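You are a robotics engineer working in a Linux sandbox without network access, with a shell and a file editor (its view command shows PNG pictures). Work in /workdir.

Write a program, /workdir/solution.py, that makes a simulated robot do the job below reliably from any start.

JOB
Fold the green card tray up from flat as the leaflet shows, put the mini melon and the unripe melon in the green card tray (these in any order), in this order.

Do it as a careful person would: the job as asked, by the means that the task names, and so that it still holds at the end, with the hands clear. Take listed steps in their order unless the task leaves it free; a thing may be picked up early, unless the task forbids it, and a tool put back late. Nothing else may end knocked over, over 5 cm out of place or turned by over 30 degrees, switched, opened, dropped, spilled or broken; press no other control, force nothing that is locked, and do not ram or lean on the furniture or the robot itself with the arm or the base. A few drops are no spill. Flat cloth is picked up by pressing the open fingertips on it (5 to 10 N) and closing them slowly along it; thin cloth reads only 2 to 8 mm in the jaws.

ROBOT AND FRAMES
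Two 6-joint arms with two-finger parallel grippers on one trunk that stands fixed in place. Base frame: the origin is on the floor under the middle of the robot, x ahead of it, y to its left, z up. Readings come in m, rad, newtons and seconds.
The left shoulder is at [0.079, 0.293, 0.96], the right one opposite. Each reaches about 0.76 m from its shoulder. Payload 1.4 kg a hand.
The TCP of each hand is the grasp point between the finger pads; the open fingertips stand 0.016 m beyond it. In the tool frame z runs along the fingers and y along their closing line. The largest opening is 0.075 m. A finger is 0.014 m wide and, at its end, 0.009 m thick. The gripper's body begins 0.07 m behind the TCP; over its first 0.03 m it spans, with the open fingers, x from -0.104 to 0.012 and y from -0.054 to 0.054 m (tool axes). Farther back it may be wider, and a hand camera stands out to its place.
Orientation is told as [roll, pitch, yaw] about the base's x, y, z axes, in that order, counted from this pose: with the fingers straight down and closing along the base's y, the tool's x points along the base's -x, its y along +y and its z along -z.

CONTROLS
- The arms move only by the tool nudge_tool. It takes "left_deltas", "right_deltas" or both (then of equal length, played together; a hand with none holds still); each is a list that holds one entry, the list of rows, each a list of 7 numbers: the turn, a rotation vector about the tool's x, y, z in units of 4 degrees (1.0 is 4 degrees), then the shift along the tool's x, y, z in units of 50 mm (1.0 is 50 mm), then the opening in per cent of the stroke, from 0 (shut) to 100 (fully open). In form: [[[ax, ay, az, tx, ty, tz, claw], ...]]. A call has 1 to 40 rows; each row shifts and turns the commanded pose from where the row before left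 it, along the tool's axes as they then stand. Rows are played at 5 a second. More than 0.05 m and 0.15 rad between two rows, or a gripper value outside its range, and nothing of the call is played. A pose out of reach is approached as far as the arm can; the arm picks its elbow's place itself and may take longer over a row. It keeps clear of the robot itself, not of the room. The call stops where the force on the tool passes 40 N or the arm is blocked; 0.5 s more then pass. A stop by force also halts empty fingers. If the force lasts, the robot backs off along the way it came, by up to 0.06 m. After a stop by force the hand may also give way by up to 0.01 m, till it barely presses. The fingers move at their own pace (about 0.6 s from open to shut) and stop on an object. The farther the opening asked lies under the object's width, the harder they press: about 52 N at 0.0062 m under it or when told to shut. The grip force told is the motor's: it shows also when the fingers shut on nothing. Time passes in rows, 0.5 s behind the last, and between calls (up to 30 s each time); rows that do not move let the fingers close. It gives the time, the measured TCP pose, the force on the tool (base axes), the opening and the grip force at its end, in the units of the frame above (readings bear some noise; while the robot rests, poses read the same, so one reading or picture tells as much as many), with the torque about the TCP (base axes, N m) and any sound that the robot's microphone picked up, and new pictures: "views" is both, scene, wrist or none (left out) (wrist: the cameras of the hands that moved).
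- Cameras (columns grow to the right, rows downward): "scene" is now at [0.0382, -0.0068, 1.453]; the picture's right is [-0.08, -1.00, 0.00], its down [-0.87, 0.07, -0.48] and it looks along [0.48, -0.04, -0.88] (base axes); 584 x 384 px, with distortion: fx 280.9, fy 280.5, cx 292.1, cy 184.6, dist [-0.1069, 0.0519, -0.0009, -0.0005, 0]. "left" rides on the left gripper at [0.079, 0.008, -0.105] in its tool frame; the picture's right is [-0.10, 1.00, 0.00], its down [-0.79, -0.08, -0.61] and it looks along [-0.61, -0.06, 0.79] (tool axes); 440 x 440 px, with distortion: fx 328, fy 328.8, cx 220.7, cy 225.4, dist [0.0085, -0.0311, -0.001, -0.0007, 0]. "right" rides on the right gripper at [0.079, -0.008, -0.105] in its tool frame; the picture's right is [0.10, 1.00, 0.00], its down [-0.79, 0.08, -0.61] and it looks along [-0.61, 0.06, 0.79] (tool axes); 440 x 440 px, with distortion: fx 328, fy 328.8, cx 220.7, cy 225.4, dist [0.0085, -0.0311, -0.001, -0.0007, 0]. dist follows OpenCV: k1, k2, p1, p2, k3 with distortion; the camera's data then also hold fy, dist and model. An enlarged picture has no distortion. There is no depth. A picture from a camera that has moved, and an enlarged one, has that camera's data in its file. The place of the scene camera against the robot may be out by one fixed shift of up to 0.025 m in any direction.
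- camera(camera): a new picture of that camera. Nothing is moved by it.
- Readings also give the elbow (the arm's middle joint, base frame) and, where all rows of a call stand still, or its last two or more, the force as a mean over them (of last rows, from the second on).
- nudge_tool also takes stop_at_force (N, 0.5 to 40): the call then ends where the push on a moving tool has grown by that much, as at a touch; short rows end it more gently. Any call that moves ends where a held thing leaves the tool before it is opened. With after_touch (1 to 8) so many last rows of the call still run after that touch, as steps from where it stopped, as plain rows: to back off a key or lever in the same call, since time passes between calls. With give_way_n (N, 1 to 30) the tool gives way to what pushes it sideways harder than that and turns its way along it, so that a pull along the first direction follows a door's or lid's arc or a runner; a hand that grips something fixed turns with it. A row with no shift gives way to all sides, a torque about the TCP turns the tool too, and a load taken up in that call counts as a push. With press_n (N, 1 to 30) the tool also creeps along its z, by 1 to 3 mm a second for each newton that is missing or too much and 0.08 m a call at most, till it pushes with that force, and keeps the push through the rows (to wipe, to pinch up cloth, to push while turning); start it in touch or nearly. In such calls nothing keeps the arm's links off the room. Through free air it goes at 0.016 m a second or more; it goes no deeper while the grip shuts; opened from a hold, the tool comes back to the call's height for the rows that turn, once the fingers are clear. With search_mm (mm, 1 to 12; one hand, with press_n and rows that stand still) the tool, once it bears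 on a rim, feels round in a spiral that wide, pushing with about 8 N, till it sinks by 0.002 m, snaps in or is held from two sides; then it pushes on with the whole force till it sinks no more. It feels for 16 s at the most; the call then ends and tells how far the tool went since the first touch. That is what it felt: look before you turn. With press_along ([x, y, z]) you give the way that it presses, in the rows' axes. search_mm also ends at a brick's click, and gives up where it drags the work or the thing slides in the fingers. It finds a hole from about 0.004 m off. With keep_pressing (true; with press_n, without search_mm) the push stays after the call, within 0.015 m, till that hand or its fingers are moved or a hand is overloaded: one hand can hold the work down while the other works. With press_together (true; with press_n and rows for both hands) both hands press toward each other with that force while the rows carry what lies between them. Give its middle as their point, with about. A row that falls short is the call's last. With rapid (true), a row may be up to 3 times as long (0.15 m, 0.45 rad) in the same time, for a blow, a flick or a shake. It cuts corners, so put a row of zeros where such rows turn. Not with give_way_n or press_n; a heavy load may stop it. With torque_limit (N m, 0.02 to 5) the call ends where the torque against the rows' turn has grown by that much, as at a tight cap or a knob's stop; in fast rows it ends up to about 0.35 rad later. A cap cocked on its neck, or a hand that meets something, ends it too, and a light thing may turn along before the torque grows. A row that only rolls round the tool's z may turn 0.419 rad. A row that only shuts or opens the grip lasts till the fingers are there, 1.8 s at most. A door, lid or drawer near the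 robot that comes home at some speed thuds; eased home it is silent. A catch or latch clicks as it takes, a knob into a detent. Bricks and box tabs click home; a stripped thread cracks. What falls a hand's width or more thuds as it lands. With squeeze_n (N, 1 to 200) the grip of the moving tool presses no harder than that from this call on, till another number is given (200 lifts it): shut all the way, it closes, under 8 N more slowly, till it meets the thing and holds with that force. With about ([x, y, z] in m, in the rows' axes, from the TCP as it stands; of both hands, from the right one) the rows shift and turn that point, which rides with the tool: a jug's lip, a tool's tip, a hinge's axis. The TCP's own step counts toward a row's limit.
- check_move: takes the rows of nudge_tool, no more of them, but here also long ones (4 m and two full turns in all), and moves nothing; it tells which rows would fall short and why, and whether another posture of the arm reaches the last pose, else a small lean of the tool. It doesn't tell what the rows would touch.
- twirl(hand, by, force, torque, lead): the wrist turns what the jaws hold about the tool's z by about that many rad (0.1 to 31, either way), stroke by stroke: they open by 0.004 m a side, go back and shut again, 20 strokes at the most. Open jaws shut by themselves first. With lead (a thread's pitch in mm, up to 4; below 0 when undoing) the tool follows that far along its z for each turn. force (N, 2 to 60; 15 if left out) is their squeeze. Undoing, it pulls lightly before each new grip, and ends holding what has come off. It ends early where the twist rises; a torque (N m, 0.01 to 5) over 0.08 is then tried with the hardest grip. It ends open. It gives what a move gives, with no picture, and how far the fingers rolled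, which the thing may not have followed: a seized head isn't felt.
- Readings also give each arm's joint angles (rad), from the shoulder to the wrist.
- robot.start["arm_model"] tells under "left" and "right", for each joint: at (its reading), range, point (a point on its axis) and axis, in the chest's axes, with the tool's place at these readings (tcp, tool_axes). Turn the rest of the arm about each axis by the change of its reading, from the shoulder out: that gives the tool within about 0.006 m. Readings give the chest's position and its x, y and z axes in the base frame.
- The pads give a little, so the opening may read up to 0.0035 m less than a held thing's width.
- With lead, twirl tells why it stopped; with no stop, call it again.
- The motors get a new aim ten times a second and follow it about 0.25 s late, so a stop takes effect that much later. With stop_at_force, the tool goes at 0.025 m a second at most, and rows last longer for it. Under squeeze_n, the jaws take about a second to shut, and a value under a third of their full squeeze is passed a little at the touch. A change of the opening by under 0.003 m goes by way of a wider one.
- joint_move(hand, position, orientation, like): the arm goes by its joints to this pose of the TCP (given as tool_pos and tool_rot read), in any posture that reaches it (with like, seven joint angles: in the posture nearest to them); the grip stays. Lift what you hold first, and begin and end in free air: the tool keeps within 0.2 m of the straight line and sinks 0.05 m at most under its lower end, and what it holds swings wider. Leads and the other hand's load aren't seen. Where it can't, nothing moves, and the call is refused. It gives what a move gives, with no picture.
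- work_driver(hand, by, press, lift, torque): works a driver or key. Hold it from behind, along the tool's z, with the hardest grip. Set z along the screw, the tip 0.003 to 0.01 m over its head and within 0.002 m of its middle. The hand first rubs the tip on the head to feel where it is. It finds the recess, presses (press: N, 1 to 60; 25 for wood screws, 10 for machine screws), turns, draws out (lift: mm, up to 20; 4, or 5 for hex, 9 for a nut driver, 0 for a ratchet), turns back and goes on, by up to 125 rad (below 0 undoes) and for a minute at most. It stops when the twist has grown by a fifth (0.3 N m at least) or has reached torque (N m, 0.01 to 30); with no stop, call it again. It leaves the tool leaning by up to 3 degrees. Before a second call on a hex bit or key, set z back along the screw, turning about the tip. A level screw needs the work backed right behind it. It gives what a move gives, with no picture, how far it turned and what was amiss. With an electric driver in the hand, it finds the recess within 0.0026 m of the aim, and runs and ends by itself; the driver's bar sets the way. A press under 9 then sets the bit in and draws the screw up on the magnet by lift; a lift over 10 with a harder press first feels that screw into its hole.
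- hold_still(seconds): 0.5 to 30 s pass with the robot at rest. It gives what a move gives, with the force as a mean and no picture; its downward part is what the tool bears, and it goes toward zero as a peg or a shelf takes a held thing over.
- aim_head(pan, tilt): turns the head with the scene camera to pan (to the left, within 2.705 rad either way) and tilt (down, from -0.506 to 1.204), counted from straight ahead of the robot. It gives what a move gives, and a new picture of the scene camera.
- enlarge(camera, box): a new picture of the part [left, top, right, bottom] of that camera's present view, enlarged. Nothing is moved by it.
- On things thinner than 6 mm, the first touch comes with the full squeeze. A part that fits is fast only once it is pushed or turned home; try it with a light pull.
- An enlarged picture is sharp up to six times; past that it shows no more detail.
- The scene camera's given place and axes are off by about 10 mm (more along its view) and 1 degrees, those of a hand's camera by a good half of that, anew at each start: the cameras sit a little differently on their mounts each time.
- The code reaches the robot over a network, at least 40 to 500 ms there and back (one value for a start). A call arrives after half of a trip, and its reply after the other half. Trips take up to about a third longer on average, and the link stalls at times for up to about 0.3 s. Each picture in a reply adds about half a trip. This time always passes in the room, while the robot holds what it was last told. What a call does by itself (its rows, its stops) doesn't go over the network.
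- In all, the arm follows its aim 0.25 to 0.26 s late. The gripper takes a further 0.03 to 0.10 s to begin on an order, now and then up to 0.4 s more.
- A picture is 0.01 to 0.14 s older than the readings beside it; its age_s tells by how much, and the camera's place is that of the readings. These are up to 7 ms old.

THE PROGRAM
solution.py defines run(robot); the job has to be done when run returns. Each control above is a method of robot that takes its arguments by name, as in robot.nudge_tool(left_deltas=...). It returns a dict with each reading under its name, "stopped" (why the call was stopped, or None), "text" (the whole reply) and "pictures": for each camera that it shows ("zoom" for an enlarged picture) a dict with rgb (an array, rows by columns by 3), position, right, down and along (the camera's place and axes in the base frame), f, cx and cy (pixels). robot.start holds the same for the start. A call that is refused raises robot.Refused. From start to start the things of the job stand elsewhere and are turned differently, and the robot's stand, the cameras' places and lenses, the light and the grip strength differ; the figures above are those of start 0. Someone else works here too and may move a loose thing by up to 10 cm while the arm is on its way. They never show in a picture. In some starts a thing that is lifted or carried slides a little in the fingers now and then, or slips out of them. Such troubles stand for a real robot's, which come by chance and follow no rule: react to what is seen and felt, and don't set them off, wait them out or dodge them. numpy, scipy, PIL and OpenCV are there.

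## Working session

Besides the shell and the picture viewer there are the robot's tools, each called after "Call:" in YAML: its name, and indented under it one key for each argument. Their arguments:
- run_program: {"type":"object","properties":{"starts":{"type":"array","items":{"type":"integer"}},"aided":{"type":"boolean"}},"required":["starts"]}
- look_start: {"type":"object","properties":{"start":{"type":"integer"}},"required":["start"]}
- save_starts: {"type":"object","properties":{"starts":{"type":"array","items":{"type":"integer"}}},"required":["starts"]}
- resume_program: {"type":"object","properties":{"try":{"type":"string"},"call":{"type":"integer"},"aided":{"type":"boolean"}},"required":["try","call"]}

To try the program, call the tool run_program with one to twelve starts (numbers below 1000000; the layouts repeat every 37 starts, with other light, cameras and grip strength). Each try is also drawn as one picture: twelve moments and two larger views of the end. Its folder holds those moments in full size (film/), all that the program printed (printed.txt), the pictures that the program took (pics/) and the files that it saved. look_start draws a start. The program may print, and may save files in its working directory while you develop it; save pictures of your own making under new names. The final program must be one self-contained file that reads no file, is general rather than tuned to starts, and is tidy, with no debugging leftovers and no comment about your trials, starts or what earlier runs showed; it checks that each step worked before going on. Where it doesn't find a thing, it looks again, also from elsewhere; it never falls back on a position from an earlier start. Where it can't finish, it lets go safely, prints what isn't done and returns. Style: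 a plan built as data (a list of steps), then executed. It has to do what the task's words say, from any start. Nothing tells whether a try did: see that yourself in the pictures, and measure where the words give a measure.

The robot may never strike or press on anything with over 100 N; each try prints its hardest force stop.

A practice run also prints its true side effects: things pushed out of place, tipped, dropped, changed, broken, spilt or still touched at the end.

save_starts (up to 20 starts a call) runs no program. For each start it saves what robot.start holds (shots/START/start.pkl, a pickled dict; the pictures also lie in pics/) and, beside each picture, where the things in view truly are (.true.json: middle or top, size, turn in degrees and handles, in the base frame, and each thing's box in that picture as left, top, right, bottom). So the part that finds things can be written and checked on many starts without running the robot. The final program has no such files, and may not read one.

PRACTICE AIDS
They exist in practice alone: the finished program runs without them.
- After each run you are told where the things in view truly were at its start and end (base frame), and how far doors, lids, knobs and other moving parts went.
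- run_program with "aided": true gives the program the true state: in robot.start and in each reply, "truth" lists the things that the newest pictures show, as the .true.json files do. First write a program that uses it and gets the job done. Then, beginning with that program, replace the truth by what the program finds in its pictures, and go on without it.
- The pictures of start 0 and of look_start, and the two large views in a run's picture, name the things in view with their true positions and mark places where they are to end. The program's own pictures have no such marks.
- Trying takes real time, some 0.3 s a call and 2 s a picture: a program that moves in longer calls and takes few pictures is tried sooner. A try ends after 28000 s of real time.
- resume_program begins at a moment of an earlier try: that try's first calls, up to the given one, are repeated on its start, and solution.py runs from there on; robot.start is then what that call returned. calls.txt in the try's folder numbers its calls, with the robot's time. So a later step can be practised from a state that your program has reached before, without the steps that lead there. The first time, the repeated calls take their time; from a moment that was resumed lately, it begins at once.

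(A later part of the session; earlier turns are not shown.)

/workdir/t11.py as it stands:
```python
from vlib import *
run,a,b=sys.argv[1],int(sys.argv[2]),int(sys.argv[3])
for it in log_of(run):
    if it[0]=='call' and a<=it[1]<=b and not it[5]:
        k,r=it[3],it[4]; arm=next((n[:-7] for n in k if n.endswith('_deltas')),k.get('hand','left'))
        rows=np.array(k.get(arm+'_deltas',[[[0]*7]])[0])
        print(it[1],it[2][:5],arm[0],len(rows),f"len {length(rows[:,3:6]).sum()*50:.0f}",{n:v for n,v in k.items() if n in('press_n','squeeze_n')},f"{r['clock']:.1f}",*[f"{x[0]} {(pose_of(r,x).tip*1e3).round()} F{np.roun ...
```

```bash
cd /workdir; ls runs/056_start124/ runs/056_start124/pics | head -80; python3 t11.py 056_start124 88 100 | cut -c1-260; grep -n "def catches" -A22 src/d_plan.py
```

```text
runs/056_start124/:
calls.txt
film
film.png
log00.pkl
pics
printed.txt
solution.py
trace.txt

runs/056_start124/pics:
000_left.json
000_left.png
000_right.json
000_right.png
000_scene.json
000_scene.png
010_left.json
010_left.png
012_left.json
012_left.png
015_left.json
015_left.png
018_right.json
018_right.png
021_right.json
021_right.png
023_right.json
023_right.png
026_scene.json
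026_scene.png
027_zoom.json
027_zoom.png
029_scene.json
029_scene.png
032_right.json
032_right.png
033_zoom.json
033_zoom.png
042_left.json
042_left.png
043_zoom.json
043_zoom.png
053_left.json
053_left.png
056_left.json
056_left.png
057_zoom.json
057_zoom.png
065_left.json
065_left.png
066_zoom.json
066_zoom.png
076_right.json
076_right.png
077_zoom.json
077_zoom.png
086_right.json
086_right.png
090_right.json
090_right.png
091_zoom.json
091_zoom.png
097_left.json
097_left.png
098_zoom.json
098_zoom.png
108_right.json
108_right.png
109_zoom.json
109_zoom.png
117_right.json
117_right.png
128_left.json
128_left.png
129_right.json
129_right.png
130_zoom.json
130_zoom.png
133_left.json
90 nudge r 2 len 0 {} 180.1 l [349. 118. 740.] F[ 3.  5. 24.] w0.1 g44 r [243. -16. 896.] F[1. 0. 0.] w0.0 g43 
91 nudge r 6 len 148 {} 182.0 l [349. 118. 740.] F[ 3.  6. 25.] w0.1 g44 r [222. -14. 767.] F[-0.  1.  2.] w0.0 g43 
92 nudge r 2 len 11 {} 183.1 l [349. 118. 740.] F[ 3.  6. 25.] w0.1 g44 r [221. -14. 756.] F[0. 1. 1.] w0.0 g43 
93 nudge r 2 len 8 {} 184.1 l [349. 118. 740.] F[ 4.  5. 24.] w0.1 g43 r [221. -14. 749.] F[-1.  0.  2.] w0.0 g44 
94 nudge r 2 len 5 {} 185.2 l [349. 118. 740.] F[ 3.  6. 25.] w0.1 g44 r [220. -13. 745.] F[-1. -2.  7.] w0.0 g43 
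95 nudge r 17 len 147 {} 189.3 l [349. 119. 740.] F[ 3.  6. 24.] w0.1 g44 r [265.   5. 787.] F[-18. -13.   7.] w0.0 g42 
97 nudge r 5 len 40 {} 191.7 l [351. 117. 743.] F[2. 2. 6.] w0.1 g44 r [250.  -1. 783.] F[-2. -2.  1.] w0.0 g43 
98 nudge r 2 len 0 {} 192.8 l [351. 117. 743.] F[3. 2. 7.] w0.1 g44 r [257.   3. 781.] F[-3. -1.  1.] w0.0 g43 
99 nudge r 8 len 99 {} 195.0 l [351. 117. 743.] F[1. 1. 7.] w0.1 g44 r [262.   7. 874.] F[ 0.  0. -1.] w0.0 g44 
100 nudge l 2 len 0 {} 196.1 l [351. 117. 743.] F[1. 2. 7.] w0.1 g43 r [263.   7. 874.] F[ 0. -0. -1.] w0.0 g43 
441:def catches(tray):
442-    """Whether raised card is so near the robot that it may catch under its shoulder plate."""
443-    return room_by_plate(tray.corners()).min() < 0.018
444-
445-
446-def room_in_scene(balls, obstacles):
447-    """The least gap of an arm to the table, the robot's shoulder plate and the things that stand about."""
448-    body, hand = balls[..., FINGERS_END:, :], balls[..., :HAND_END + 6, :]
449-    plate = room_by_plate(hand[..., :3]) - hand[..., 3] - 0.015
450-    gaps = [body[..., 2] - body[..., 3] - TABLE, plate, *(thing.room_for(balls) for thing in obstacles)]
451-    return np.min([gap.min(-1) for gap in gaps], 0)
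452-
453-
454-class Postures:
455-    """All the ways in which an arm can do a stroke, the cheapest first; tight spots add to the cost."""
456-
457-    def __init__(self, arm, stroke, obstacles):
458-        R, shift, cost = stroke.options()
459-        self.arm, self.path = arm, stroke.path
460-        self.keys = [self.path[i] for i in np.unique(np.linspace(0, len(self.path) - 1, 5).round().astype(int))]
461-        poses = [key.pose(R).shifted(shift) for key in self.keys]
462-        q = np.stack([joints_for(arm, pose) for pose in poses], 1)
463-        aims = np.stack([pushing_joints(arm, pose, key.force) for pose, key in zip(poses, self.keys)], 1)
```

```bash
cd /workdir; cat src/d_plan.py
```

```text
# ------------------------------------------------------------------ strokes, and postures for them

DEPTH = 0.015  # how far a fingertip reaches past the edge of the card that it pushes
ARM_GAP = 0.04  # by the balls; any nearer and the robot holds its arms apart
SHOULDER_PLATE = np.array([[-0.2, -0.47, 0.79], [0.162, 0.47, 0.875]])
MELON_LONG, MELON_WIDE = 0.0395, 0.027  # half axes
REST_LONG, REST_WIDE, REST_TOP = 0.086, 0.05, 0.004  # half sides, and thickness
EAR_AIM, ROLLED, ROLLED_BEFORE = 158, 152, 88  # degrees
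SPARE_WAYPOINTS, ROLL_FORCE = 4, 4
NO_SHIFT = [(np.zeros(3), 0)]
LEADING_ROLLS = [(90, 0), (120, 0.1), (150, 0.1), (180, 0), (210, 0.1), (240, 0.1), (270, 0)]


@dataclass
class Waypoint:
    """Where the shut fingertips meet the card, the way they lead, and their push on it."""
    point: np.ndarray
    lead: np.ndarray = field(default_factory=lambda: np.zeros(3))
    force: np.ndarray = field(default_factory=lambda: np.zeros(3))

    def pose(self, R):
        return touching(self.point, R, self.lead, 2 * FINGER_THICKNESS)


@dataclass
class Pinch(Waypoint):
    """The same for one finger, while the other stands so far outward, to back a wall from outside."""
    span: float = 0.0

    def pose(self, R):
        finger, outward = touching(self.point, R, self.lead, FINGER_THICKNESS), -self.lead
        across = R[..., 1] * each(np.sign(R[..., 1] @ outward))
        pad = finger.tip + across * FINGER_THICKNESS / 2
        corner = FINGER_WIDTH / 2 * np.abs(R[..., 0] @ outward) + DEPTH * np.maximum(R[..., 2] @ outward, 0)
        opening = np.clip((self.span + corner - (pad - self.point) @ outward) / (across @ outward), 0, FULL_OPENING)
        return Pose(finger.p + across * each(FINGER_THICKNESS + opening) / 2, R, opening)


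@dataclass
class Grip(Waypoint):
    """The jaws round a point that lies at offset in the tool's axes; what they hold has turned by spin since the stroke began."""
    opening: float = 0.0
    offset: tuple = (0.0, 0.0, 0.0)
    spin: float = 0.0

    def pose(self, R):
        R = turn(UP * self.spin) @ R
        return Pose(self.point - R @ self.offset, R, np.full(R.shape[:-2], self.opening))


@dataclass
class Grasp(Grip):
    """The same round a melon with this long axis. A lower finger passes close by it, to keep off the ground."""
    axis: np.ndarray = None

    def pose(self, R):
        width = 2 * np.sqrt(MELON_WIDE ** 2 + (MELON_LONG ** 2 - MELON_WIDE ** 2) * (R[..., 1] @ self.axis) ** 2)
        bias = np.maximum((self.opening - width) / 2 - 0.008, 0) * np.clip(R[..., 2, 1] / 0.6, -1, 1)
        return Pose(super().pose(R).p + R[..., 1] * each(bias), R, np.maximum(self.opening, width))


@dataclass
class Stroke:
    """One push on a panel, and the ways to set the hand for it, each a list of (choice, cost).

    Shifts move the whole path; leans tilt the top of the hand outward and sideways; rolls turn its camera
    side from outward, in degrees. The hand keeps clear of the trays, but for the panels that it touches.
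    The toll is a further cost, of the tool's axes; the slack is the reach that the arm should have to spare.
    """
    path: list
    outward: np.ndarray
    shifts: list
    back_leans: list
    side_leans: list
    rolls: list
    trays: list
    touches: tuple = ()
    margin: float = 0.002
    toll: Callable = lambda R: 0
    slack: float = 0.015

    def options(self):
        choices = list(product(self.shifts, self.back_leans, self.side_leans, self.rolls))
        shift, back, side, roll = (np.array([choice[k][0] for choice in choices]) for k in range(4))
        along, roll = np.cross(UP, self.outward), each(np.radians(roll))
        R = axes(-UP - each(back) * self.outward - each(side) * along, self.outward * np.cos(roll) + along * np.sin(roll))
        return R, shift, np.array([sum(cost for _, cost in choice) for choice in choices], float) + self.toll(R)

    def tolled(self, more):
        return replace(self, toll=lambda R: self.toll(R) + more(R))

    def unlike(self, tried):
        """The stroke with a toll on the tool's axes with which it has gone wrong before."""
        return self.tolled(lambda R: sum(np.maximum(1.5 - 10 * squared_turn(R, old), 0) for old in tried))

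    def room_for(self, balls):
        """The least gap of each hand to the card that it should not touch."""
        return np.min([np.ones(balls.shape[:-2]), *(tray.room_for(balls[..., :HAND_END, :], ("floor", *self.touches)).min(-1) for tray in self.trays)], 0)


@dataclass
class Posture:
    """An arm's way to do a stroke: the tool's axes, and the shift of the path."""
    arm: str
    R: np.ndarray
    shift: np.ndarray
    path: list

    def shifted(self, by):
        return replace(self, shift=self.shift + by)

    def pose(self, index):
        return self.path[index].pose(self.R).shifted(self.shift)

    def ends(self):
        return [self.pose(0), self.pose(-1)]

    def aims(self):
        return [pushing(self.arm, self.pose(index), way.force) for index, way in enumerate(self.path)]


def both_ways(*choices):
    return sorted({(s * value, cost) for value, cost in choices for s in SIDES})


def along_hinge(outward, *choices):
    return [(np.cross(UP, outward) * place, cost) for place, cost in both_ways(*choices)]


def hold_down(tray, spots, toward, trays):
    """The holding hand presses on the floor, best pointing a little toward the other hand's push."""
    return Stroke([Waypoint(tray.at(0, 0, CARD))], -toward, [(tray.way(u, v), cost) for u, v, cost in spots],
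                  [(0.22, 0), (0.1, 0.5), (-0.05, 1.2)], both_ways((0, 0), (0.15, 0.3)),
                  [(roll, 0) for roll in range(0, 360, 30)], trays, margin=0.016)


def wall_hold(tray, side, trays):
    spots = [(u, -v * side, 8 * v) for u in (-0.085, -0.045, 0.0, 0.045, 0.085) for v in (0.0, 0.013, 0.026)]
    return hold_down(tray, spots, tray.way(0, side), trays)


def fold_hold(tray, side, trays):
    """The fingers' slanted side is kept out of the way of the wall as it comes over."""
    return wall_hold(tray, side, trays).tolled(lambda R: 9 * np.maximum(R[..., 0] @ tray.way(0, -side) - 0.52, 0))


def end_hold(tray, end, trays):
    """The hand may lean far out of the other's way, and come nearer to the other end once that is closed."""
    hold = hold_down(tray, [(-end * u, 0, 60 * u * u) for u in (0, 0.04, 0.08)], tray.way(end, 0), trays)
    return replace(hold, back_leans=[*hold.back_leans, (0.33, 1.6)], margin=0.011 if tray.closed(-end) else hold.margin)


def floor_drag(tray, goal):
    """The fingertips on the floor draw the flat tray along. The soft wrist trails and the card slips, so they are sent farther."""
    start, end = tray.at(0, 0, CARD), goal.at(0, 0, CARD)
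    path = [Waypoint(point) for point in (*np.linspace(start, end, 4), end + 0.1 * (end - start) + 0.032 * unit(end - start))]
    return Stroke(path, unit(end - start), [(tray.way(u, 0), abs(u) * 4) for u in (-0.08, -0.04, 0, 0.04, 0.08)],
                  [(0, 0.1), (0.14, 0), (0.27, 0.4), (-0.12, 0.7)], both_ways((0, 0), (0.14, 0.2), (0.27, 0.6)),
                  [(roll, 0) for roll in range(0, 360, 45)], [])


def swing_angle(tray):
    return np.clip(PLACE_FOR_WALLS.yaw - tray.yaw, 0, np.radians(32))


def swung(tray, share=1.0):
    """The blank, turned aslant about a spot toward its right end."""
    turned = tray.shifted((0, 0), share * swing_angle(tray))
    return turned.shifted(tray.way(0.06, 0) - turned.way(0.06, 0))


def pin_hold(tray, trays):
    return hold_down(tray, [(u, 0, 8 * u) for u in (0, 0.04, 0.08)], tray.way(0, -1), trays)


def blank_swing(tray):
    """The fingertips push on the edge of the lifted far wall's left ear, and so turn the pinned blank."""
    start = -EAR_HINGE - 0.018, HALF_WIDTH + (WALL - 0.002) * np.cos(tray.angles["wall", 1]), 0.004
    places = [swung(tray, share) for share in np.linspace(0, 1, 9)]
    path = [Waypoint(place.at(*start), place.way(0, -1), place.way(0, -3)) for place in places]
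    return Stroke(path, places[4].way(0, 1), NO_SHIFT, [(0.1, 0), (-0.05, 0.1), (-0.18, 0.5)], both_ways((0, 0), (0.2, 0.1), (0.4, 0.5)),
                  [(90, 0), (180, 0), (270, 0)], [])


def wall_carry(tray, goal, side):
    """The jaws on a standing wall slide and turn the tray; they lean inward, which leaves the crease as it is."""
    path = [Grip(tray.toward(goal, t).at(0, side * HALF_WIDTH, WALL - 0.006), spin=t * (goal.yaw - tray.yaw), opening=0.04)
            for t in np.linspace(0, 1, 9)]
    return Stroke(path, tray.way(0, side), NO_SHIFT, [(-0.08, 0), (-0.16, 0.4)], both_ways((0, 0), (0.2, 0.1), (0.4, 0.4)),
                  [(90, 0), (270, 0)], [])


def edge_lift(tray, crease, inland):
    """The first lift of a flat panel. The fingertips press level on its cut edge, about as hard as would buckle it,
    so that little friction is needed to carry the edge up. They need either table under them or none near."""
    kind, side = crease
    if kind == "wall":
        outward, hinge, reach, presses, top = tray.way(0, side), tray.at(0, side * HALF_WIDTH), WALL, [12, 12.5, 12, 9], 50
        shifts, touches, care = along_hinge(outward, (0, 0), (0.025, 0), (0.05, 0), (0.08, 0)), (crease,), 1
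    else:
        outward, hinge, reach, presses, top = tray.way(side, 0), tray.at(side * HALF_LENGTH, 0), OUTER + STRIP + INNER, [9, 5, 4, 4], 47
        shifts, touches, care = along_hinge(outward, (0, 0)), (("inner", side), ("outer", side)), 0.2
    shifts = [(shift, care * np.interp(inland(hinge + reach * outward + shift), [-0.04, -0.02, 0.01, 0.02, 0.035], [2, 3, 3, 0.8, 0]))
              for shift, _ in shifts]
    path = [Waypoint(hinge + reach * outward * np.cos(a) + UP * (reach * np.sin(a) - np.interp(a, [0.3, 1.0], [0, 0.008])), -outward,
                     UP * np.interp(a, [0, 0.15], [0, 1.5]) - outward * np.interp(a, [0, 0.35, 0.6, 1.0], presses))
            for a in np.radians(np.linspace(0, top, 13))]
    return Stroke(path, outward, shifts, [(-0.1, 0), (-0.2, 0.8)], both_ways((0, 0), (0.13, 0.2), (0.26, 0.6)),
                  [(90, 0), (270, 0)], [tray], touches)


def wall_fold(tray, side):
    """A long wall is pushed up and on over, nearly onto the floor; the last waypoints are to spare."""
    outward, hinge, first, path = tray.way(0, side), tray.at(0, side * HALF_WIDTH), tray.angles["wall", side], []
    for a in (*np.linspace(first, np.radians(148), 20), *np.radians(148 + 4 * np.arange(1, SPARE_WAYPOINTS + 1))):
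        if a < np.pi / 2:
            out, height = WALL * np.cos(a) + CARD / 2 * np.sin(a), max(0.002, WALL * np.sin(a) - np.interp(a, [1.1, 1.5], [0.018, DEPTH]))
        else:
            out, height = (WALL - DEPTH) * np.cos(a) + CARD / 2 * np.sin(a), (WALL - DEPTH) * np.sin(a) + CARD / 2 * (1 - np.cos(a))
        edgewise, across = np.interp(a, [0.6, 1.2], [7, 0]), np.interp(a - first, [0, 0.3], [0, 1]) * np.interp(a, [1.2, 1.9], [7, 9.5])
        force = UP * (across * np.cos(a) - edgewise * np.sin(a)) - outward * (edgewise * np.cos(a) + across * np.sin(a))
        path.append(Waypoint(hinge + outward * out + UP * height, -outward, force))
    return Stroke(path, outward, along_hinge(outward, (0, 0), (0.035, 0), (0.07, 0), (0.1, 0.2)),
                  [(0.24, 0), (0.1, 0), (-0.05, 0.2), (-0.18, 0.6)], both_ways((0, 0), (0.2, 0.1), (0.4, 0.5)),
                  [(roll, cost + 0.5 * (120 < roll < 240)) for roll, cost in LEADING_ROLLS],
                  [tray, *(tray.folded({("wall", side): np.radians(angle)}) for angle in (90, 112, 132, 150))], (("wall", side), ("ear", -1, side), ("ear", 1, side)),
                  toll=lambda R: 16 * np.maximum(overhang(R, -outward) - 0.03, 0) ** 2)


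def ear_turn(tray, end, side):
    """An ear is taken nearly onto its long wall; one that was there before and sprang back too far is taken farther.
    The push begins low and far out, or the wall would tip and dig the ear into the flap."""
    crease, path = ("ear", end, side), []
    first = tray.degrees(*crease)
    last = EAR_AIM if first < 45 else min(EAR_AIM + (85 - first) / KEPT_SHARE, 168)
    for angle in np.linspace(first, last, int(abs(last - first) / 8) + 3):
        radius, height = (np.interp(angle, [20, 90], values) for values in ([0.05, 0.04], [0.032, 0.047]))
        hinge, away, rising, _ = tray.folded({crease: np.radians(angle)}).panels()[crease]
        lead = unit(np.cross(UP, away)) * -end * side
        path.append(Waypoint(hinge + away * radius + rising * height - lead * CARD / 2, lead, lead * np.interp(angle - first, [0, 23], [0, 3])))
    return Stroke(path, tray.way(end, 0), NO_SHIFT, both_ways((0, 0), (0.17, 0.1), (0.34, 0.4)),
                  [(0, 0), (end * side * 0.17, 0.3), (end * side * 0.34, 1.0)],
                  [(180 - end * side * twist, abs(twist - 10) / 40) for twist in (-30, -15, 0, 15, 30, 45)], [tray], (crease, ("wall", side)))


def wall_nudge(tray, side):
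    """A long wall that has sagged is pushed upright, till its ears touch the floor."""
    outward, hinge = tray.way(0, side), tray.at(0, side * HALF_WIDTH, CARD / 2)
    path = [Waypoint(hinge + (WALL - DEPTH) * UP * np.sin(a) + outward * (WALL * np.cos(a) + CARD / 2), -outward, -outward * push)
            for a, push in np.linspace((tray.angles["wall", side], 0), (np.radians(95), 3), 5)]
    return Stroke(path, outward, along_hinge(outward, (0.03, 0), (0.065, 0), (0.1, 0)), both_ways((0, 0), (0.17, 0.1), (0.34, 0.4)),
                  both_ways((0, 0), (0.2, 0.1), (0.4, 0.5)), LEADING_ROLLS, [tray], (("wall", side), ("ear", -1, side), ("ear", 1, side)))


def flap_raise(tray, end):
    """An end flap is pushed up by its free edge until the outer wall stands against the ears."""
    outward, hinge, path = tray.way(end, 0), tray.at(end * HALF_LENGTH, 0), []
    first = np.array([tray.angles["outer", end], tray.angles["inner", end]])
    last = np.array([np.radians(92), max(first[1], np.radians(35))])
    for t in np.linspace(0, 1, 20):
        outer, inner = first + t * (last - first)
        start, rising, _, _ = tray.folded({("outer", end): outer, ("inner", end): inner}).panels()["inner", end]
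        edge = start + INNER * rising
        out, height = (edge - hinge) @ outward, edge[2] - TABLE - 0.017
        if rising @ outward < 0:
            out -= 0.017 * (rising @ outward) / rising[2]
        path.append(Waypoint(hinge + outward * (out + CARD / 2) + UP * max(height, 0.0), -outward,
                             outward * -np.interp(t, [0, 0.15, 0.6], [2, 4.5, 2.5])))
    return Stroke(path, outward, NO_SHIFT, [(0.2, 0), (0.08, 0), (-0.05, 0.2), (-0.18, 0.7)],
                  both_ways((0, 0), (0.2, 0.1), (0.4, 0.5)), LEADING_ROLLS,
                  [tray, tray.folded({("outer", end): last[0], ("inner", end): last[1]})],
                  (("outer", end), ("strip", end), ("inner", end)), toll=lambda R: 6 * np.maximum(overhang(R, -outward) - 0.03, 0) ** 2)


def roll_path(tray, end):
    """With open jaws: one finger rolls the inner wall over the ears and most of the way down, the other backs the outer wall."""
    outward, hinge, path = tray.way(end, 0), tray.at(end * HALF_LENGTH, 0), []
    first = tray.angles["outer", end], tray.angles["inner", end]
    standing = np.radians(92), max(first[1], np.radians(35))
    for outer, inner in np.vstack([np.linspace(first, standing, 8, endpoint=False), np.linspace(standing, np.radians([90, ROLLED]), 21)]):
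        start, rising, _, _ = tray.folded({("outer", end): outer, ("inner", end): inner}).panels()["inner", end]
        slope = outer + inner
        face = outward * np.sin(slope) - UP * np.cos(slope)
        point = start + rising * INNER + face * CARD / 2 - (UP if slope < np.pi / 2 else rising) * 0.016
        if slope > np.pi:
            point = point - outward * FINGER_THICKNESS - rising * np.interp(np.degrees(slope), [200, 242], [FINGER_THICKNESS, -0.003])
        span = (hinge - point) @ outward + CARD / 2 + np.interp(slope, np.radians([120, 192, 215]), [0.1, 0.04, 0])
        path.append(Pinch(point, -outward, -face * np.interp(slope, [sum(first), 2.0, 3.3, 3.8], [0, 3, 5, 0]), span))
    return path


def straddle_path(tray, end):
    """For a flap that has been rolled before: the jaws come down astride it, the outer finger stands it up,
    and the inner one draws the free edge down by friction."""
    outward, hinge = tray.way(end, 0), tray.at(end * HALF_LENGTH, 0)
    first_outer, first_inner = tray.angles["outer", end], tray.angles["inner", end]

    def extent(outer, inner):
        """How far outward the top of the outer wall and the free edge are, and how high that edge."""
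        start, rising, _, _ = tray.folded({("outer", end): outer, ("inner", end): inner}).panels()["inner", end]
        edge = start + rising * INNER - hinge
        return OUTER * np.cos(outer) + CARD / 2, edge @ outward - CARD / 2, edge[2]

    def jaws(outside, inside, height):
        return Grip(hinge + outward * (outside + inside) / 2 + UP * (height + FINGERTIP[2]), opening=outside - inside)

    top, edge, _ = extent(first_outer, first_inner)
    opening, edge_height = min(top - edge + 0.028, FULL_OPENING), extent(np.pi / 2, first_inner)[2]
    heights = [np.clip(edge_height - 0.013, 0.024, OUTER * np.sin(outer) - 0.009) for outer in (first_outer, np.pi / 2)]
    path = [jaws((top + edge + opening) / 2, (top + edge - opening) / 2, heights[0])]
    for outer, height in np.linspace((first_outer, heights[0]), (np.radians(92), heights[1]), 6)[1:]:
        top, edge, _ = extent(outer, first_inner)
        path.append(jaws(top, max(top - opening, edge - 0.01), height))
    for inner in np.arange(first_inner, np.radians(ROLLED - 8), 0.09):
        top, edge, height = extent(np.pi / 2, inner)
        path += [jaws(top, edge + 0.005, max(height - edge_height + heights[1], 0.012))] * (1 + 2 * (inner == first_inner))
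    return path + [jaws(CARD / 2, -0.028, 0.024)] * 2


def flap_roll(tray, end):
    afresh = tray.degrees("inner", end) < ROLLED_BEFORE
    return Stroke((roll_path if afresh else straddle_path)(tray, end), tray.way(end, 0), NO_SHIFT,
                  [(0, 0), (-0.08, 0.6), (0.08, 0.6), (0.16, 1.6)], both_ways((0, 0), (0.17, 0.1), (0.34, 0.5)),
                  [(90, 0), (270, 0)], [tray.folded({("outer", end): np.pi / 2, ("inner", end): np.pi})],
                  (("outer", end), ("strip", end), ("inner", end), ("ear", end, -1), ("ear", end, 1)))


def outward_from(arm, point):
    return unit((point - ARM_BASE[arm]) * [1, 1, 0])


def melon_grasp(melon, arm, short, back):
    """The jaws close across a melon. As far as the reach requires, the hand leans, stops short, and grips back toward the near end."""
    axis, outward = heading(melon.yaw), outward_from(arm, melon.centre)
    point = melon.centre + UP * 0.002 - axis * np.sign(axis @ outward) * back
    path = [Grasp(point, opening=opening, offset=(0, 0, short + more), axis=axis)
            for more, opening in (*((more, FULL_OPENING) for more in (0.1, 0.055, 0.028, 0)), (0, 0))]
    return Stroke(path, outward, [(np.zeros(3), (short / 0.011) ** 2 + (back / 0.016) ** 2)],
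                  [(-np.tan(tilt), tilt ** 2) for tilt in np.radians([0, 12, 22, 30, 36, 41, 45, 48, 51, 54, 57, 60])],
                  both_ways((0, 0), (0.25, 0.1), (0.5, 0.4)), [(roll, 0) for roll in range(0, 360, 12)], [],
                  toll=lambda R: (R[..., 1] @ axis / 0.4) ** 2 + (R[..., 2, 1] / 0.6) ** 2, slack=0.0005)


def melon_roll(melon, arm, way, over):
    """The shut fingers reach so far over a melon, press lightly and roll it this way; they stop before the tips are past its top."""
    outward = outward_from(arm, melon.centre)
    lengthwise = abs(outward @ way)
    start = melon.centre + UP * MELON_WIDE + outward * over - way * (0.027 - 0.021 * lengthwise)
    end = start + way * (0.058 + (2 * over - 0.03) * lengthwise)
    path = [Waypoint(start + UP * 0.018), Waypoint(start), *(Waypoint(point, force=-UP * ROLL_FORCE) for point in (start, start, end, end))]
    return Stroke(path, outward, [(np.zeros(3), 100 * (0.02 - over))], [(-np.tan(tilt), abs(tilt - 1.1)) for tilt in np.radians(np.arange(48, 77, 4))],
                  both_ways((0, 0), (0.5, 0.2)), [(roll, 0) for roll in (70, 90, 110, 250, 270, 290)], [], slack=0.002)


def melon_lay(tray, held, spin, others):
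    """A held melon is laid about level and turned by spin, clear of the walls and the others, and best near an end."""
    melon = Melon(tray.at(0, 0, CARD + MELON_WIDE + 0.003), tray.yaw + spin)
    path = [Grip(melon.centre, opening=held.width + 0.014, offset=held.offset + [0, 0, more]) for more in (0.05, 0)]
    spots = []
    for u, v in product(np.linspace(-0.075, 0.075, 9), (-0.02, 0, 0.02)):
        balls = melon.shifted(tray.way(u, v)).balls()
        room = np.min([tray.room_for(balls, ["floor"]), *(other.room_for(balls) for other in others)])
        spots.append((tray.way(u, v), 100 * max(0.018 - room, 0) + 20 * (room < 0.003) + 25 * max(0.055 - abs(u), 0) * (not others)))
    leans = [(-np.tan(held.pitch + tilt), toll) for tilt, toll in both_ways((0, 0), (0.2, 0.2), (0.4, 0.7), (0.6, 1.5), (0.85, 2.8)) if abs(held.pitch + tilt) < 1.2]
    return Stroke(path, heading(melon.yaw), spots, leans, both_ways((0, 0), (0.2, 0.3)), [(0, 0)], [tray], margin=0.008, slack=0.008)


@dataclass
class Held:
    """A melon in the jaws: where its middle is in the tool's axes, and the pitch of its long axis from the tool's x toward z."""
    name: str
    arm: str
    width: float
    offset: np.ndarray
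    pitch: float


@dataclass
class Leaflet:
    """The leaflet, leaning back from the middle of its foot."""
    foot: np.ndarray
    back: np.ndarray

    def room_for(self, balls):
        d = balls[..., :3] - self.foot
        behind, beside, height = d @ self.back, np.abs(d @ np.cross(UP, self.back)) - 0.21, d[..., 2]
        before = np.maximum.reduce([height * 0.588 - behind * 0.809, height - 0.265, behind - 0.2, -behind])
        return np.where(np.minimum(before, beside) > 0, np.hypot(before, beside), np.maximum(before, beside)) - balls[..., 3]


@dataclass
class Melon:
    """A melon's middle, and the direction of its long axis."""
    centre: np.ndarray
    yaw: float

    def balls(self, count=3):
        along = np.linspace(-1, 1, count)
        radii = MELON_WIDE - 0.0015 * along ** 2
        return np.column_stack([self.centre + each(along * (MELON_LONG - radii[0])) * heading(self.yaw), radii])

    def shifted(self, by):
        return replace(self, centre=self.centre + by)

    def beyond_reach(self):
        """How much too far it is for a sure grip; one that points at the arm may be farther."""
        return min(length((self.centre - ARM_BASE[arm])[:2]) - 0.675 - 0.045 * (outward_from(arm, self.centre) @ heading(self.yaw)) ** 2 for arm in ARMS)

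    def room_for(self, balls):
        return np.min([length(balls[..., :3] - own[:3]) - own[3] for own in self.balls()], 0) - balls[..., 3]


class Rest(Place):
    """The loose plate on which the melons lie, each between two low rails."""

    @classmethod
    def under(cls, first, second):
        middle, apart = (first.centre + second.centre) / 2, first.centre - second.centre
        return cls(*middle[:2], np.arctan2(apart[1], apart[0])) if length(apart) < 0.13 else None

    def room_for(self, balls):
        return (np.abs(self.local(balls[..., :3])) - [REST_LONG, REST_WIDE, REST_TOP]).max(-1) - balls[..., 3]

    def bears(self, melon):
        return (np.abs(self.local(melon.centre)[:2]) < [REST_LONG, REST_WIDE]).all()


@dataclass
class Ground:
    """What a melon lies on, for fingertips that may just graze it."""
    height: float

    def room_for(self, balls):
        return 2 * (balls[..., 2] - balls[..., 3] - self.height)


def room_by_plate(points):
    return length(points - np.clip(points, *SHOULDER_PLATE))


def catches(tray):
    """Whether raised card is so near the robot that it may catch under its shoulder plate."""
    return room_by_plate(tray.corners()).min() < 0.018


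def room_in_scene(balls, obstacles):
    """The least gap of an arm to the table, the robot's shoulder plate and the things that stand about."""
    body, hand = balls[..., FINGERS_END:, :], balls[..., :HAND_END + 6, :]
    plate = room_by_plate(hand[..., :3]) - hand[..., 3] - 0.015
    gaps = [body[..., 2] - body[..., 3] - TABLE, plate, *(thing.room_for(balls) for thing in obstacles)]
    return np.min([gap.min(-1) for gap in gaps], 0)


class Postures:
    """All the ways in which an arm can do a stroke, the cheapest first; tight spots add to the cost."""

    def __init__(self, arm, stroke, obstacles):
        R, shift, cost = stroke.options()
        self.arm, self.path = arm, stroke.path
        self.keys = [self.path[i] for i in np.unique(np.linspace(0, len(self.path) - 1, 5).round().astype(int))]
        poses = [key.pose(R).shifted(shift) for key in self.keys]
        q = np.stack([joints_for(arm, pose) for pose in poses], 1)
        aims = np.stack([pushing_joints(arm, pose, key.force) for pose, key in zip(poses, self.keys)], 1)
        above = np.stack([joints_for(arm, poses[i].shifted(UP * up - self.keys[i].lead * 0.015)) for i, up in ((-1, 0.04), (0, 0.04), (0, 0.085))], 1)
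        above[:, 2] = np.where(np.isnan(above[:, 2]).any(1)[:, None], above[:, 1], above[:, 2])
        before = joints_for(arm, poses[0].shifted(-self.keys[0].lead * 0.012))[:, None]
        room = joint_room(np.hstack([q, aims, before, above[:, :2]])).min(1)
        openings = np.stack([pose.opening for pose in poses + poses[:1] * 2], 1)
        cost += np.interp(spare_reach(np.hstack([q, before])).min(1) / stroke.slack, [0.15, 0.6, 1.3], [3, 0.8, 0])
        R, shift, cost, q, aims, openings, room = (values[room > 0.03] for values in (R, shift, cost, q, np.hstack([aims, above[:, 1:]]), openings, room))
        balls = arm_balls(arm, q, openings[:, :-2])
        clear, card = room_in_scene(balls, obstacles).min(1), stroke.room_for(balls).min(1)
        cost += 4 * np.maximum(0.25 - room, 0) + 50 * np.maximum(0.03 - clear, 0) + 100 * np.maximum(stroke.margin - card, 0)
        order = [i for i in np.argsort(cost) if clear[i] > 0.008 and card[i] > stroke.margin - 0.006]
        self.R, self.shift, self.cost = R[order], shift[order], cost[order]
        self.balls = arm_balls(arm, aims[order], openings[order])

    def __len__(self):
        return len(self.cost)

    def __getitem__(self, i):
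        return Posture(self.arm, self.R[i], self.shift[i], self.path)

    def best_beside(self, spots, balls, costs, gap=ARM_GAP):
        """The best of these postures beside any of some arms that hold the tray at spots, as (cost, hold, posture).
        Twisting the tray about the spot costs, and so does crowding: the two balls that come nearest in the best pair
        so far are tried on all pairs, till the best one has no nearer balls."""
        twist = np.max([np.abs(np.cross(key.point + self.shift - spots[:, None], key.force)[..., 2]) for key in self.keys], 0)
        costs, own = each(costs) + self.cost + 3 * twist ** 2, self.balls.reshape(len(self), -1, 4)
        spare = np.full(costs.shape, 0.014)
        while (spare > 0).any():
            totals = np.where(spare > 0, costs + 30 * (0.014 - spare), np.inf)
            hold, posture = np.unravel_index(totals.argmin(), totals.shape)
            gaps = ball_gaps(balls[hold], own[posture]) - gap
            if gaps.min() > spare[hold, posture] - 1e-4:
                return totals[hold, posture], hold, posture
            theirs, ours = np.unravel_index(gaps.argmin(), gaps.shape)
            spare = np.minimum(spare, ball_gaps(balls[:, theirs], own[:, ours]) - gap)
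        return np.inf, None, None


def plan_hold(holding, stroke, obstacles):
    """The cost of the best way for one arm to hold the tray while the other does a stroke, and that hold."""
    best = np.inf, None
    for arm in ARMS:
        if (postures := Postures(arm, stroke, obstacles)) and postures.cost[0] < best[0] and (holds := Postures(OTHER[arm], holding, obstacles)):
            cost, index, _ = postures.best_beside(holds.path[0].point + holds.shift, holds.balls[:, 0], holds.cost)
            if cost < best[0]:
                best = cost, holds[index]
    return best


def plan_alone(choices, obstacles):
    """The cost of the best of some (arm, stroke) choices, for an arm that works alone, and its posture."""
    options = [postures for arm, stroke in choices if (postures := Postures(arm, stroke, obstacles))]
    return min(((postures.cost[0], postures[0]) for postures in options), key=lambda option: option[0], default=(np.inf, None))
```

```bash
cd /workdir; python3 t11.py 056_start124 94 98 | cut -c1-260; python3 sh.py 056_start124 3 1 86-131; cat tr.py | head -30; cat sh.py
```

```text
94 nudge r 2 len 5 {} 185.2 l [349. 118. 740.] F[ 3.  6. 25.] w0.1 g44 r [220. -13. 745.] F[-1. -2.  7.] w0.0 g43 
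95 nudge r 17 len 147 {} 189.3 l [349. 119. 740.] F[ 3.  6. 24.] w0.1 g44 r [265.   5. 787.] F[-18. -13.   7.] w0.0 g42 
97 nudge r 5 len 40 {} 191.7 l [351. 117. 743.] F[2. 2. 6.] w0.1 g44 r [250.  -1. 783.] F[-2. -2.  1.] w0.0 g43 
98 nudge r 2 len 0 {} 192.8 l [351. 117. 743.] F[3. 2. 7.] w0.1 g44 r [257.   3. 781.] F[-3. -1.  1.] w0.0 g43 
[88, 89, 96, 106, 107, 108, 110, 111, 119, 120, 124]
"""tr.py RUN STARTS [from-regex [to-regex]] : one line per step"""
import sys,re
run=sys.argv[1]
for s in sys.argv[2].split(','):
    t=open(f'/workdir/runs/{run}_start{s}/trace.txt').read()
    t=re.sub(r'\[-1 E[^]]* O-?[01] I-?[012](\(t-?[01]\))?\](?= ?\[\+1 E[^]]* O\d\d)','',t); t=re.sub(r' O-?[01] I-?[012](\(t-?[012]\))?','',t)
    t=re.sub(r'\. +',' ',t); t=t.replace('.]',']'); t=re.sub(r'\[ +','[',t); t=re.sub(r'(w\d+) \(0\.[0-9,.-]*\)',r'\1',t); t=re.sub(r' +',' ',t)
    if '-v' not in sys.argv: t=re.sub(r' ?s0\.[789]\d d\[[^]]*\]( off \d+mm)? ?',' ',t); t=re.sub(r' aim \w *\n','',t); t=re.sub(r' ?s(0\.\d\dW?) d\[[^]]*\]',r' s\1',t)
    t=re.sub(r'stopped in row (\d+) \((\w)\w+ hand\): the force on the tool passed its limit at (\d+) N[^\n]*',r'row\1 \2 \3N',t)
    t=re.sub(r'Trouble in trying to [^:]*:','!!',t); t=t.replace(' the ',' ').replace(' long wall',' W').replace('posture ','').replace('0.','.')
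    steps=[re.sub(r'\n ?','; ',x.strip()) for x in t.split('== ')]
    a=[x for x in sys.argv[3:] if x!='-v']; on=not a
    print('---',s)
    for x in steps:
        if a and re.search(a[0],x): on=True
        if len(a)>1 and on and re.search(a[1],x): break
        if on: print(x[:900])
"""sh.py RUN_startN cols scale n1 n2 ... | a-b : montage of logged pictures"""
from vlib import *
run=sys.argv[1]; S=shots_of(run); ns=[]
for a in sys.argv[4:]:
    if '-' in a: lo,hi=map(int,a.split('-')); ns+=[n for n in S if lo<=n<=hi]
    else: ns.append(int(a))
ims=[]
for n in ns:
    im=decode(S[n][1])['rgb'][...,::-1]; s=float(sys.argv[3])*440/max(im.shape[:2])
    im=cv2.resize(im,None,fx=s,fy=s,interpolation=cv2.INTER_AREA).copy(); cv2.putText(im,f'{n} {S[n][0]}',(4,16),0,.5,(255,255,255),1); ims.append(im)
montage(ims,int(sys.argv[2])); print(ns)
```

View /workdir/runs/056_start124/film.png

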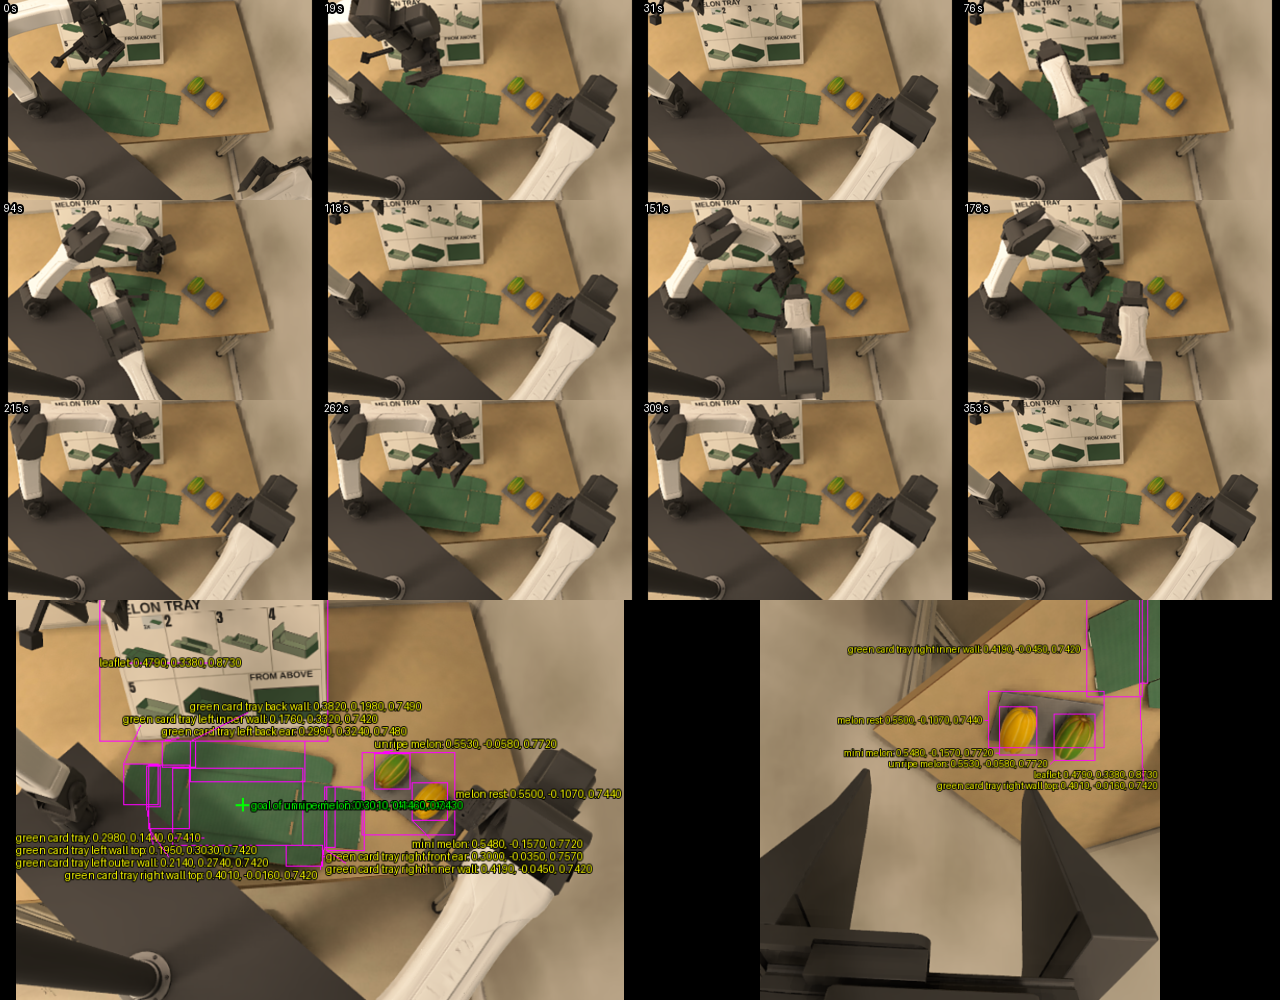

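```bash
cd /workdir; python3 tr.py 056 146 | cut -c1-520; cat t46.py
```

```text
--- 146
survey (.456,.005,-30) W1,-2 [-1 E2,-1] share .92 10mm scene [12 -13 -15 3 -17 9] mounts {'l': [-2.0, -1.0, 1.0], 'r': [4.0, 3.0, .0]}; melons m [.654 -.228 .771] off [7 11 -1] 0 u [.751 -.245 .771] off [7 13 -1] -0; leaflet [.586 .144] 45 [-.009 -.01 ]
#23 28s lift far W; hold [-48 -26] l at [-74 127 -4] z(.25,.10) x179; at edge 7 dz -1 True l [-72 129 1] F[-3 5 5] w.1; lifted l [-75 110 43] F[-3 9 -0] w.1 (.448,-.001,-30) W0,40 ; SEE l (.453,.004,-29) W3,14 [-1 E3,-1] [+1 E3,0]
#47 95s lift near W; hold [-46 24] r at [-34 -128 -5] z(-.00,-.10) x180; at edge 7 dz -3 True r [-31 -129 0] F[-0 -8 -1] w.1; lifted r [-32 -107 46] F[-2 -11 1] w.1 (.447,.000,-30) W49,15 ; SEE r (.451,.004,-29) W22,12 [-1 E3,-2] W+-4
#75 136s fold near W; hold [-46 25] r at [29 -129 1] z(-.19,.23) x-177; pushed r [33 -53 47] F[-0 -7 4] w.0 (.447,.000,-30) W112,15 ; pushed -3 r [32 -30 26] F[1 -6 16] w.0 (.447,.000,-30) W146,15 [-1 E-25,0] [+1 E-25,0]; SEE r (.453,.005,-29) W87,11 [-1 E-14,-2] [+1 E-14,1] W+-4
#91 drag to (.333,.035,-69) W; aim l W+-5; SEE l (.335,.034,-69) W88,11 [-1 E-13,-2] [+1 E-15,1] s.89W off 4mm W+-4
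#107 221s fold far W; aim r W+-5; aim l W+-5; hold [82 -26] l at [44 127 -1] z(.36,-.22) x-120; pushed l [39 44 46] F[1 4 0] w.0 (.331,.034,-69) W88,119 [-1 E-15,0] [+1 E-15,0]; pushed -3 l [39 25 27] F[-2 5 16] w.0 (.330,.034,-69) W88,148 [-1 E-15,-30] [+1 E-15,-30]; SEE l (.335,.037,-68) W86,93 [-1 E-14,-32] [+1 E-15,-27] E-+-5; SEE l (.337,.037,-68) W86,93 [-1 E-14,-32] [+1 E-16,-26] E-+-5
#140 drag to (.367,.007,-88) W; aim l E-+-5; SEE l (.365,.007,-87) W87,93 [-1 E-14,-32] [+1 E-15,-27] s.79W off 7mm E-+-5
#153 315s turn in near ear of left end; aim r E-+-4; hold [42 1] l at [-164 -85 32] z(.32,-.00) x-17; pushed l [-83 -54 52] F[-0 3 -1] w.0 (.361,.003,-88) W80,90 [-1 E152,-27] [+1 E-15,-27]; SEE l (.366,.010,-87) W80,92 [-1 E91,-27 O0 I3(t-0)] [+1 E-14,-27 O-4 I-1(t-0)] O+-4
#173 357s turn in far ear of left end; hold [80 -2] l at [-158 92 32] z(.00,.00) x-15; pushed l [-79 52 49] F[-2 -3 0] w.0 (.361,.003,-88) W79,81 [-1 E90,162] [+1 E-15,-27]; SEE l (.365,.009,-87) W81,81 [-1 E90,96 O0 I3(t-0)] [+1 E-15,-27]
#195 416s turn in near ear of right end; hold [-38 -1] r at [161 -97 31] z(-.17,-.00) x-165; pushed r [83 -67 51] F[3 -0 -1] w.2 (.361,.004,-88) W75,81 [-1 E90,97] [+1 E158,-27]; SEE r (.365,.008,-87) W75,83 [-1 E92,96 O1 I3(t-0)] [+1 E94,-27]
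#218 drag to (.365,-.052,-67) ; SEE l (.372,-.051,-68) W87,83 [-1 E95,104] [+1 E95,-29] s.89W off 8mm E--+4 E-++8
#236 500s turn in far ear of right end; aim l E-++8; !! right hand did not get where it was sent; SEE l (.375,-.052,-68) W87,83 [-1 E92,96 O0 I3(t-0)] [+1 E95,-27]
#258 537s turn in far ear of right end; !! right hand did not get where it was sent; SEE l (.375,-.052,-68) W87,83 [-1 E91,95 O0 I3(t-0)] [+1 E95,-27 O0 I3(t-0)]
#280 584s turn in far ear of right end; !! right hand did not get where it was sent; SEE l (.375,-.052,-68) W87,83 [-1 E91,95 O0 I4(t-0)] [+1 E95,-26 O-1 I3(t-0)]
#302 632s turn in far ear of right end; !! right hand did not get where it was sent; SEE l (.375,-.052,-68) W87,83 [-1 E91,95 O0 I4(t-0)] [+1 E95,-27 O-1 I3(t-0)] ; Stopped: could not turn in far ear of right end Not done: turn ears in; close right end; close left end; bring tray within reach; put melons in tray.
import sys; sys.argv=sys.argv[:1]
exec(open('mock.py').read().split("if __name__ == '__main__'")[0])
R=Robot(13); job=MockJob(R); job.survey(); plan=make_plan(job)
print(job.leaflet, job.rest)
job.tray=Tray(.327,.027,np.radians(-78)).folded({('wall',-1):1.5,('wall',1):1.5})
steps=[s for s in plan[1][1] if s.name.startswith('turn')]
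for yaw in (-108,-98,-88,-78,-68,-58,-48,-38,-28):
    print(yaw)
    for x in (.39,.36,.33,.30):
        row=[]
        for y in (.09,.06,.03,0,-.03,-.06,-.09):
            t=replace(job.tray,x=x,y=y,yaw=np.radians(yaw))
            row.append(''.join(f"{min(job.effort([s],t)**.5,7):.0f}" for s in steps) if job.may_stand(t) else '  . ')
        print('  ',x,*row)
```

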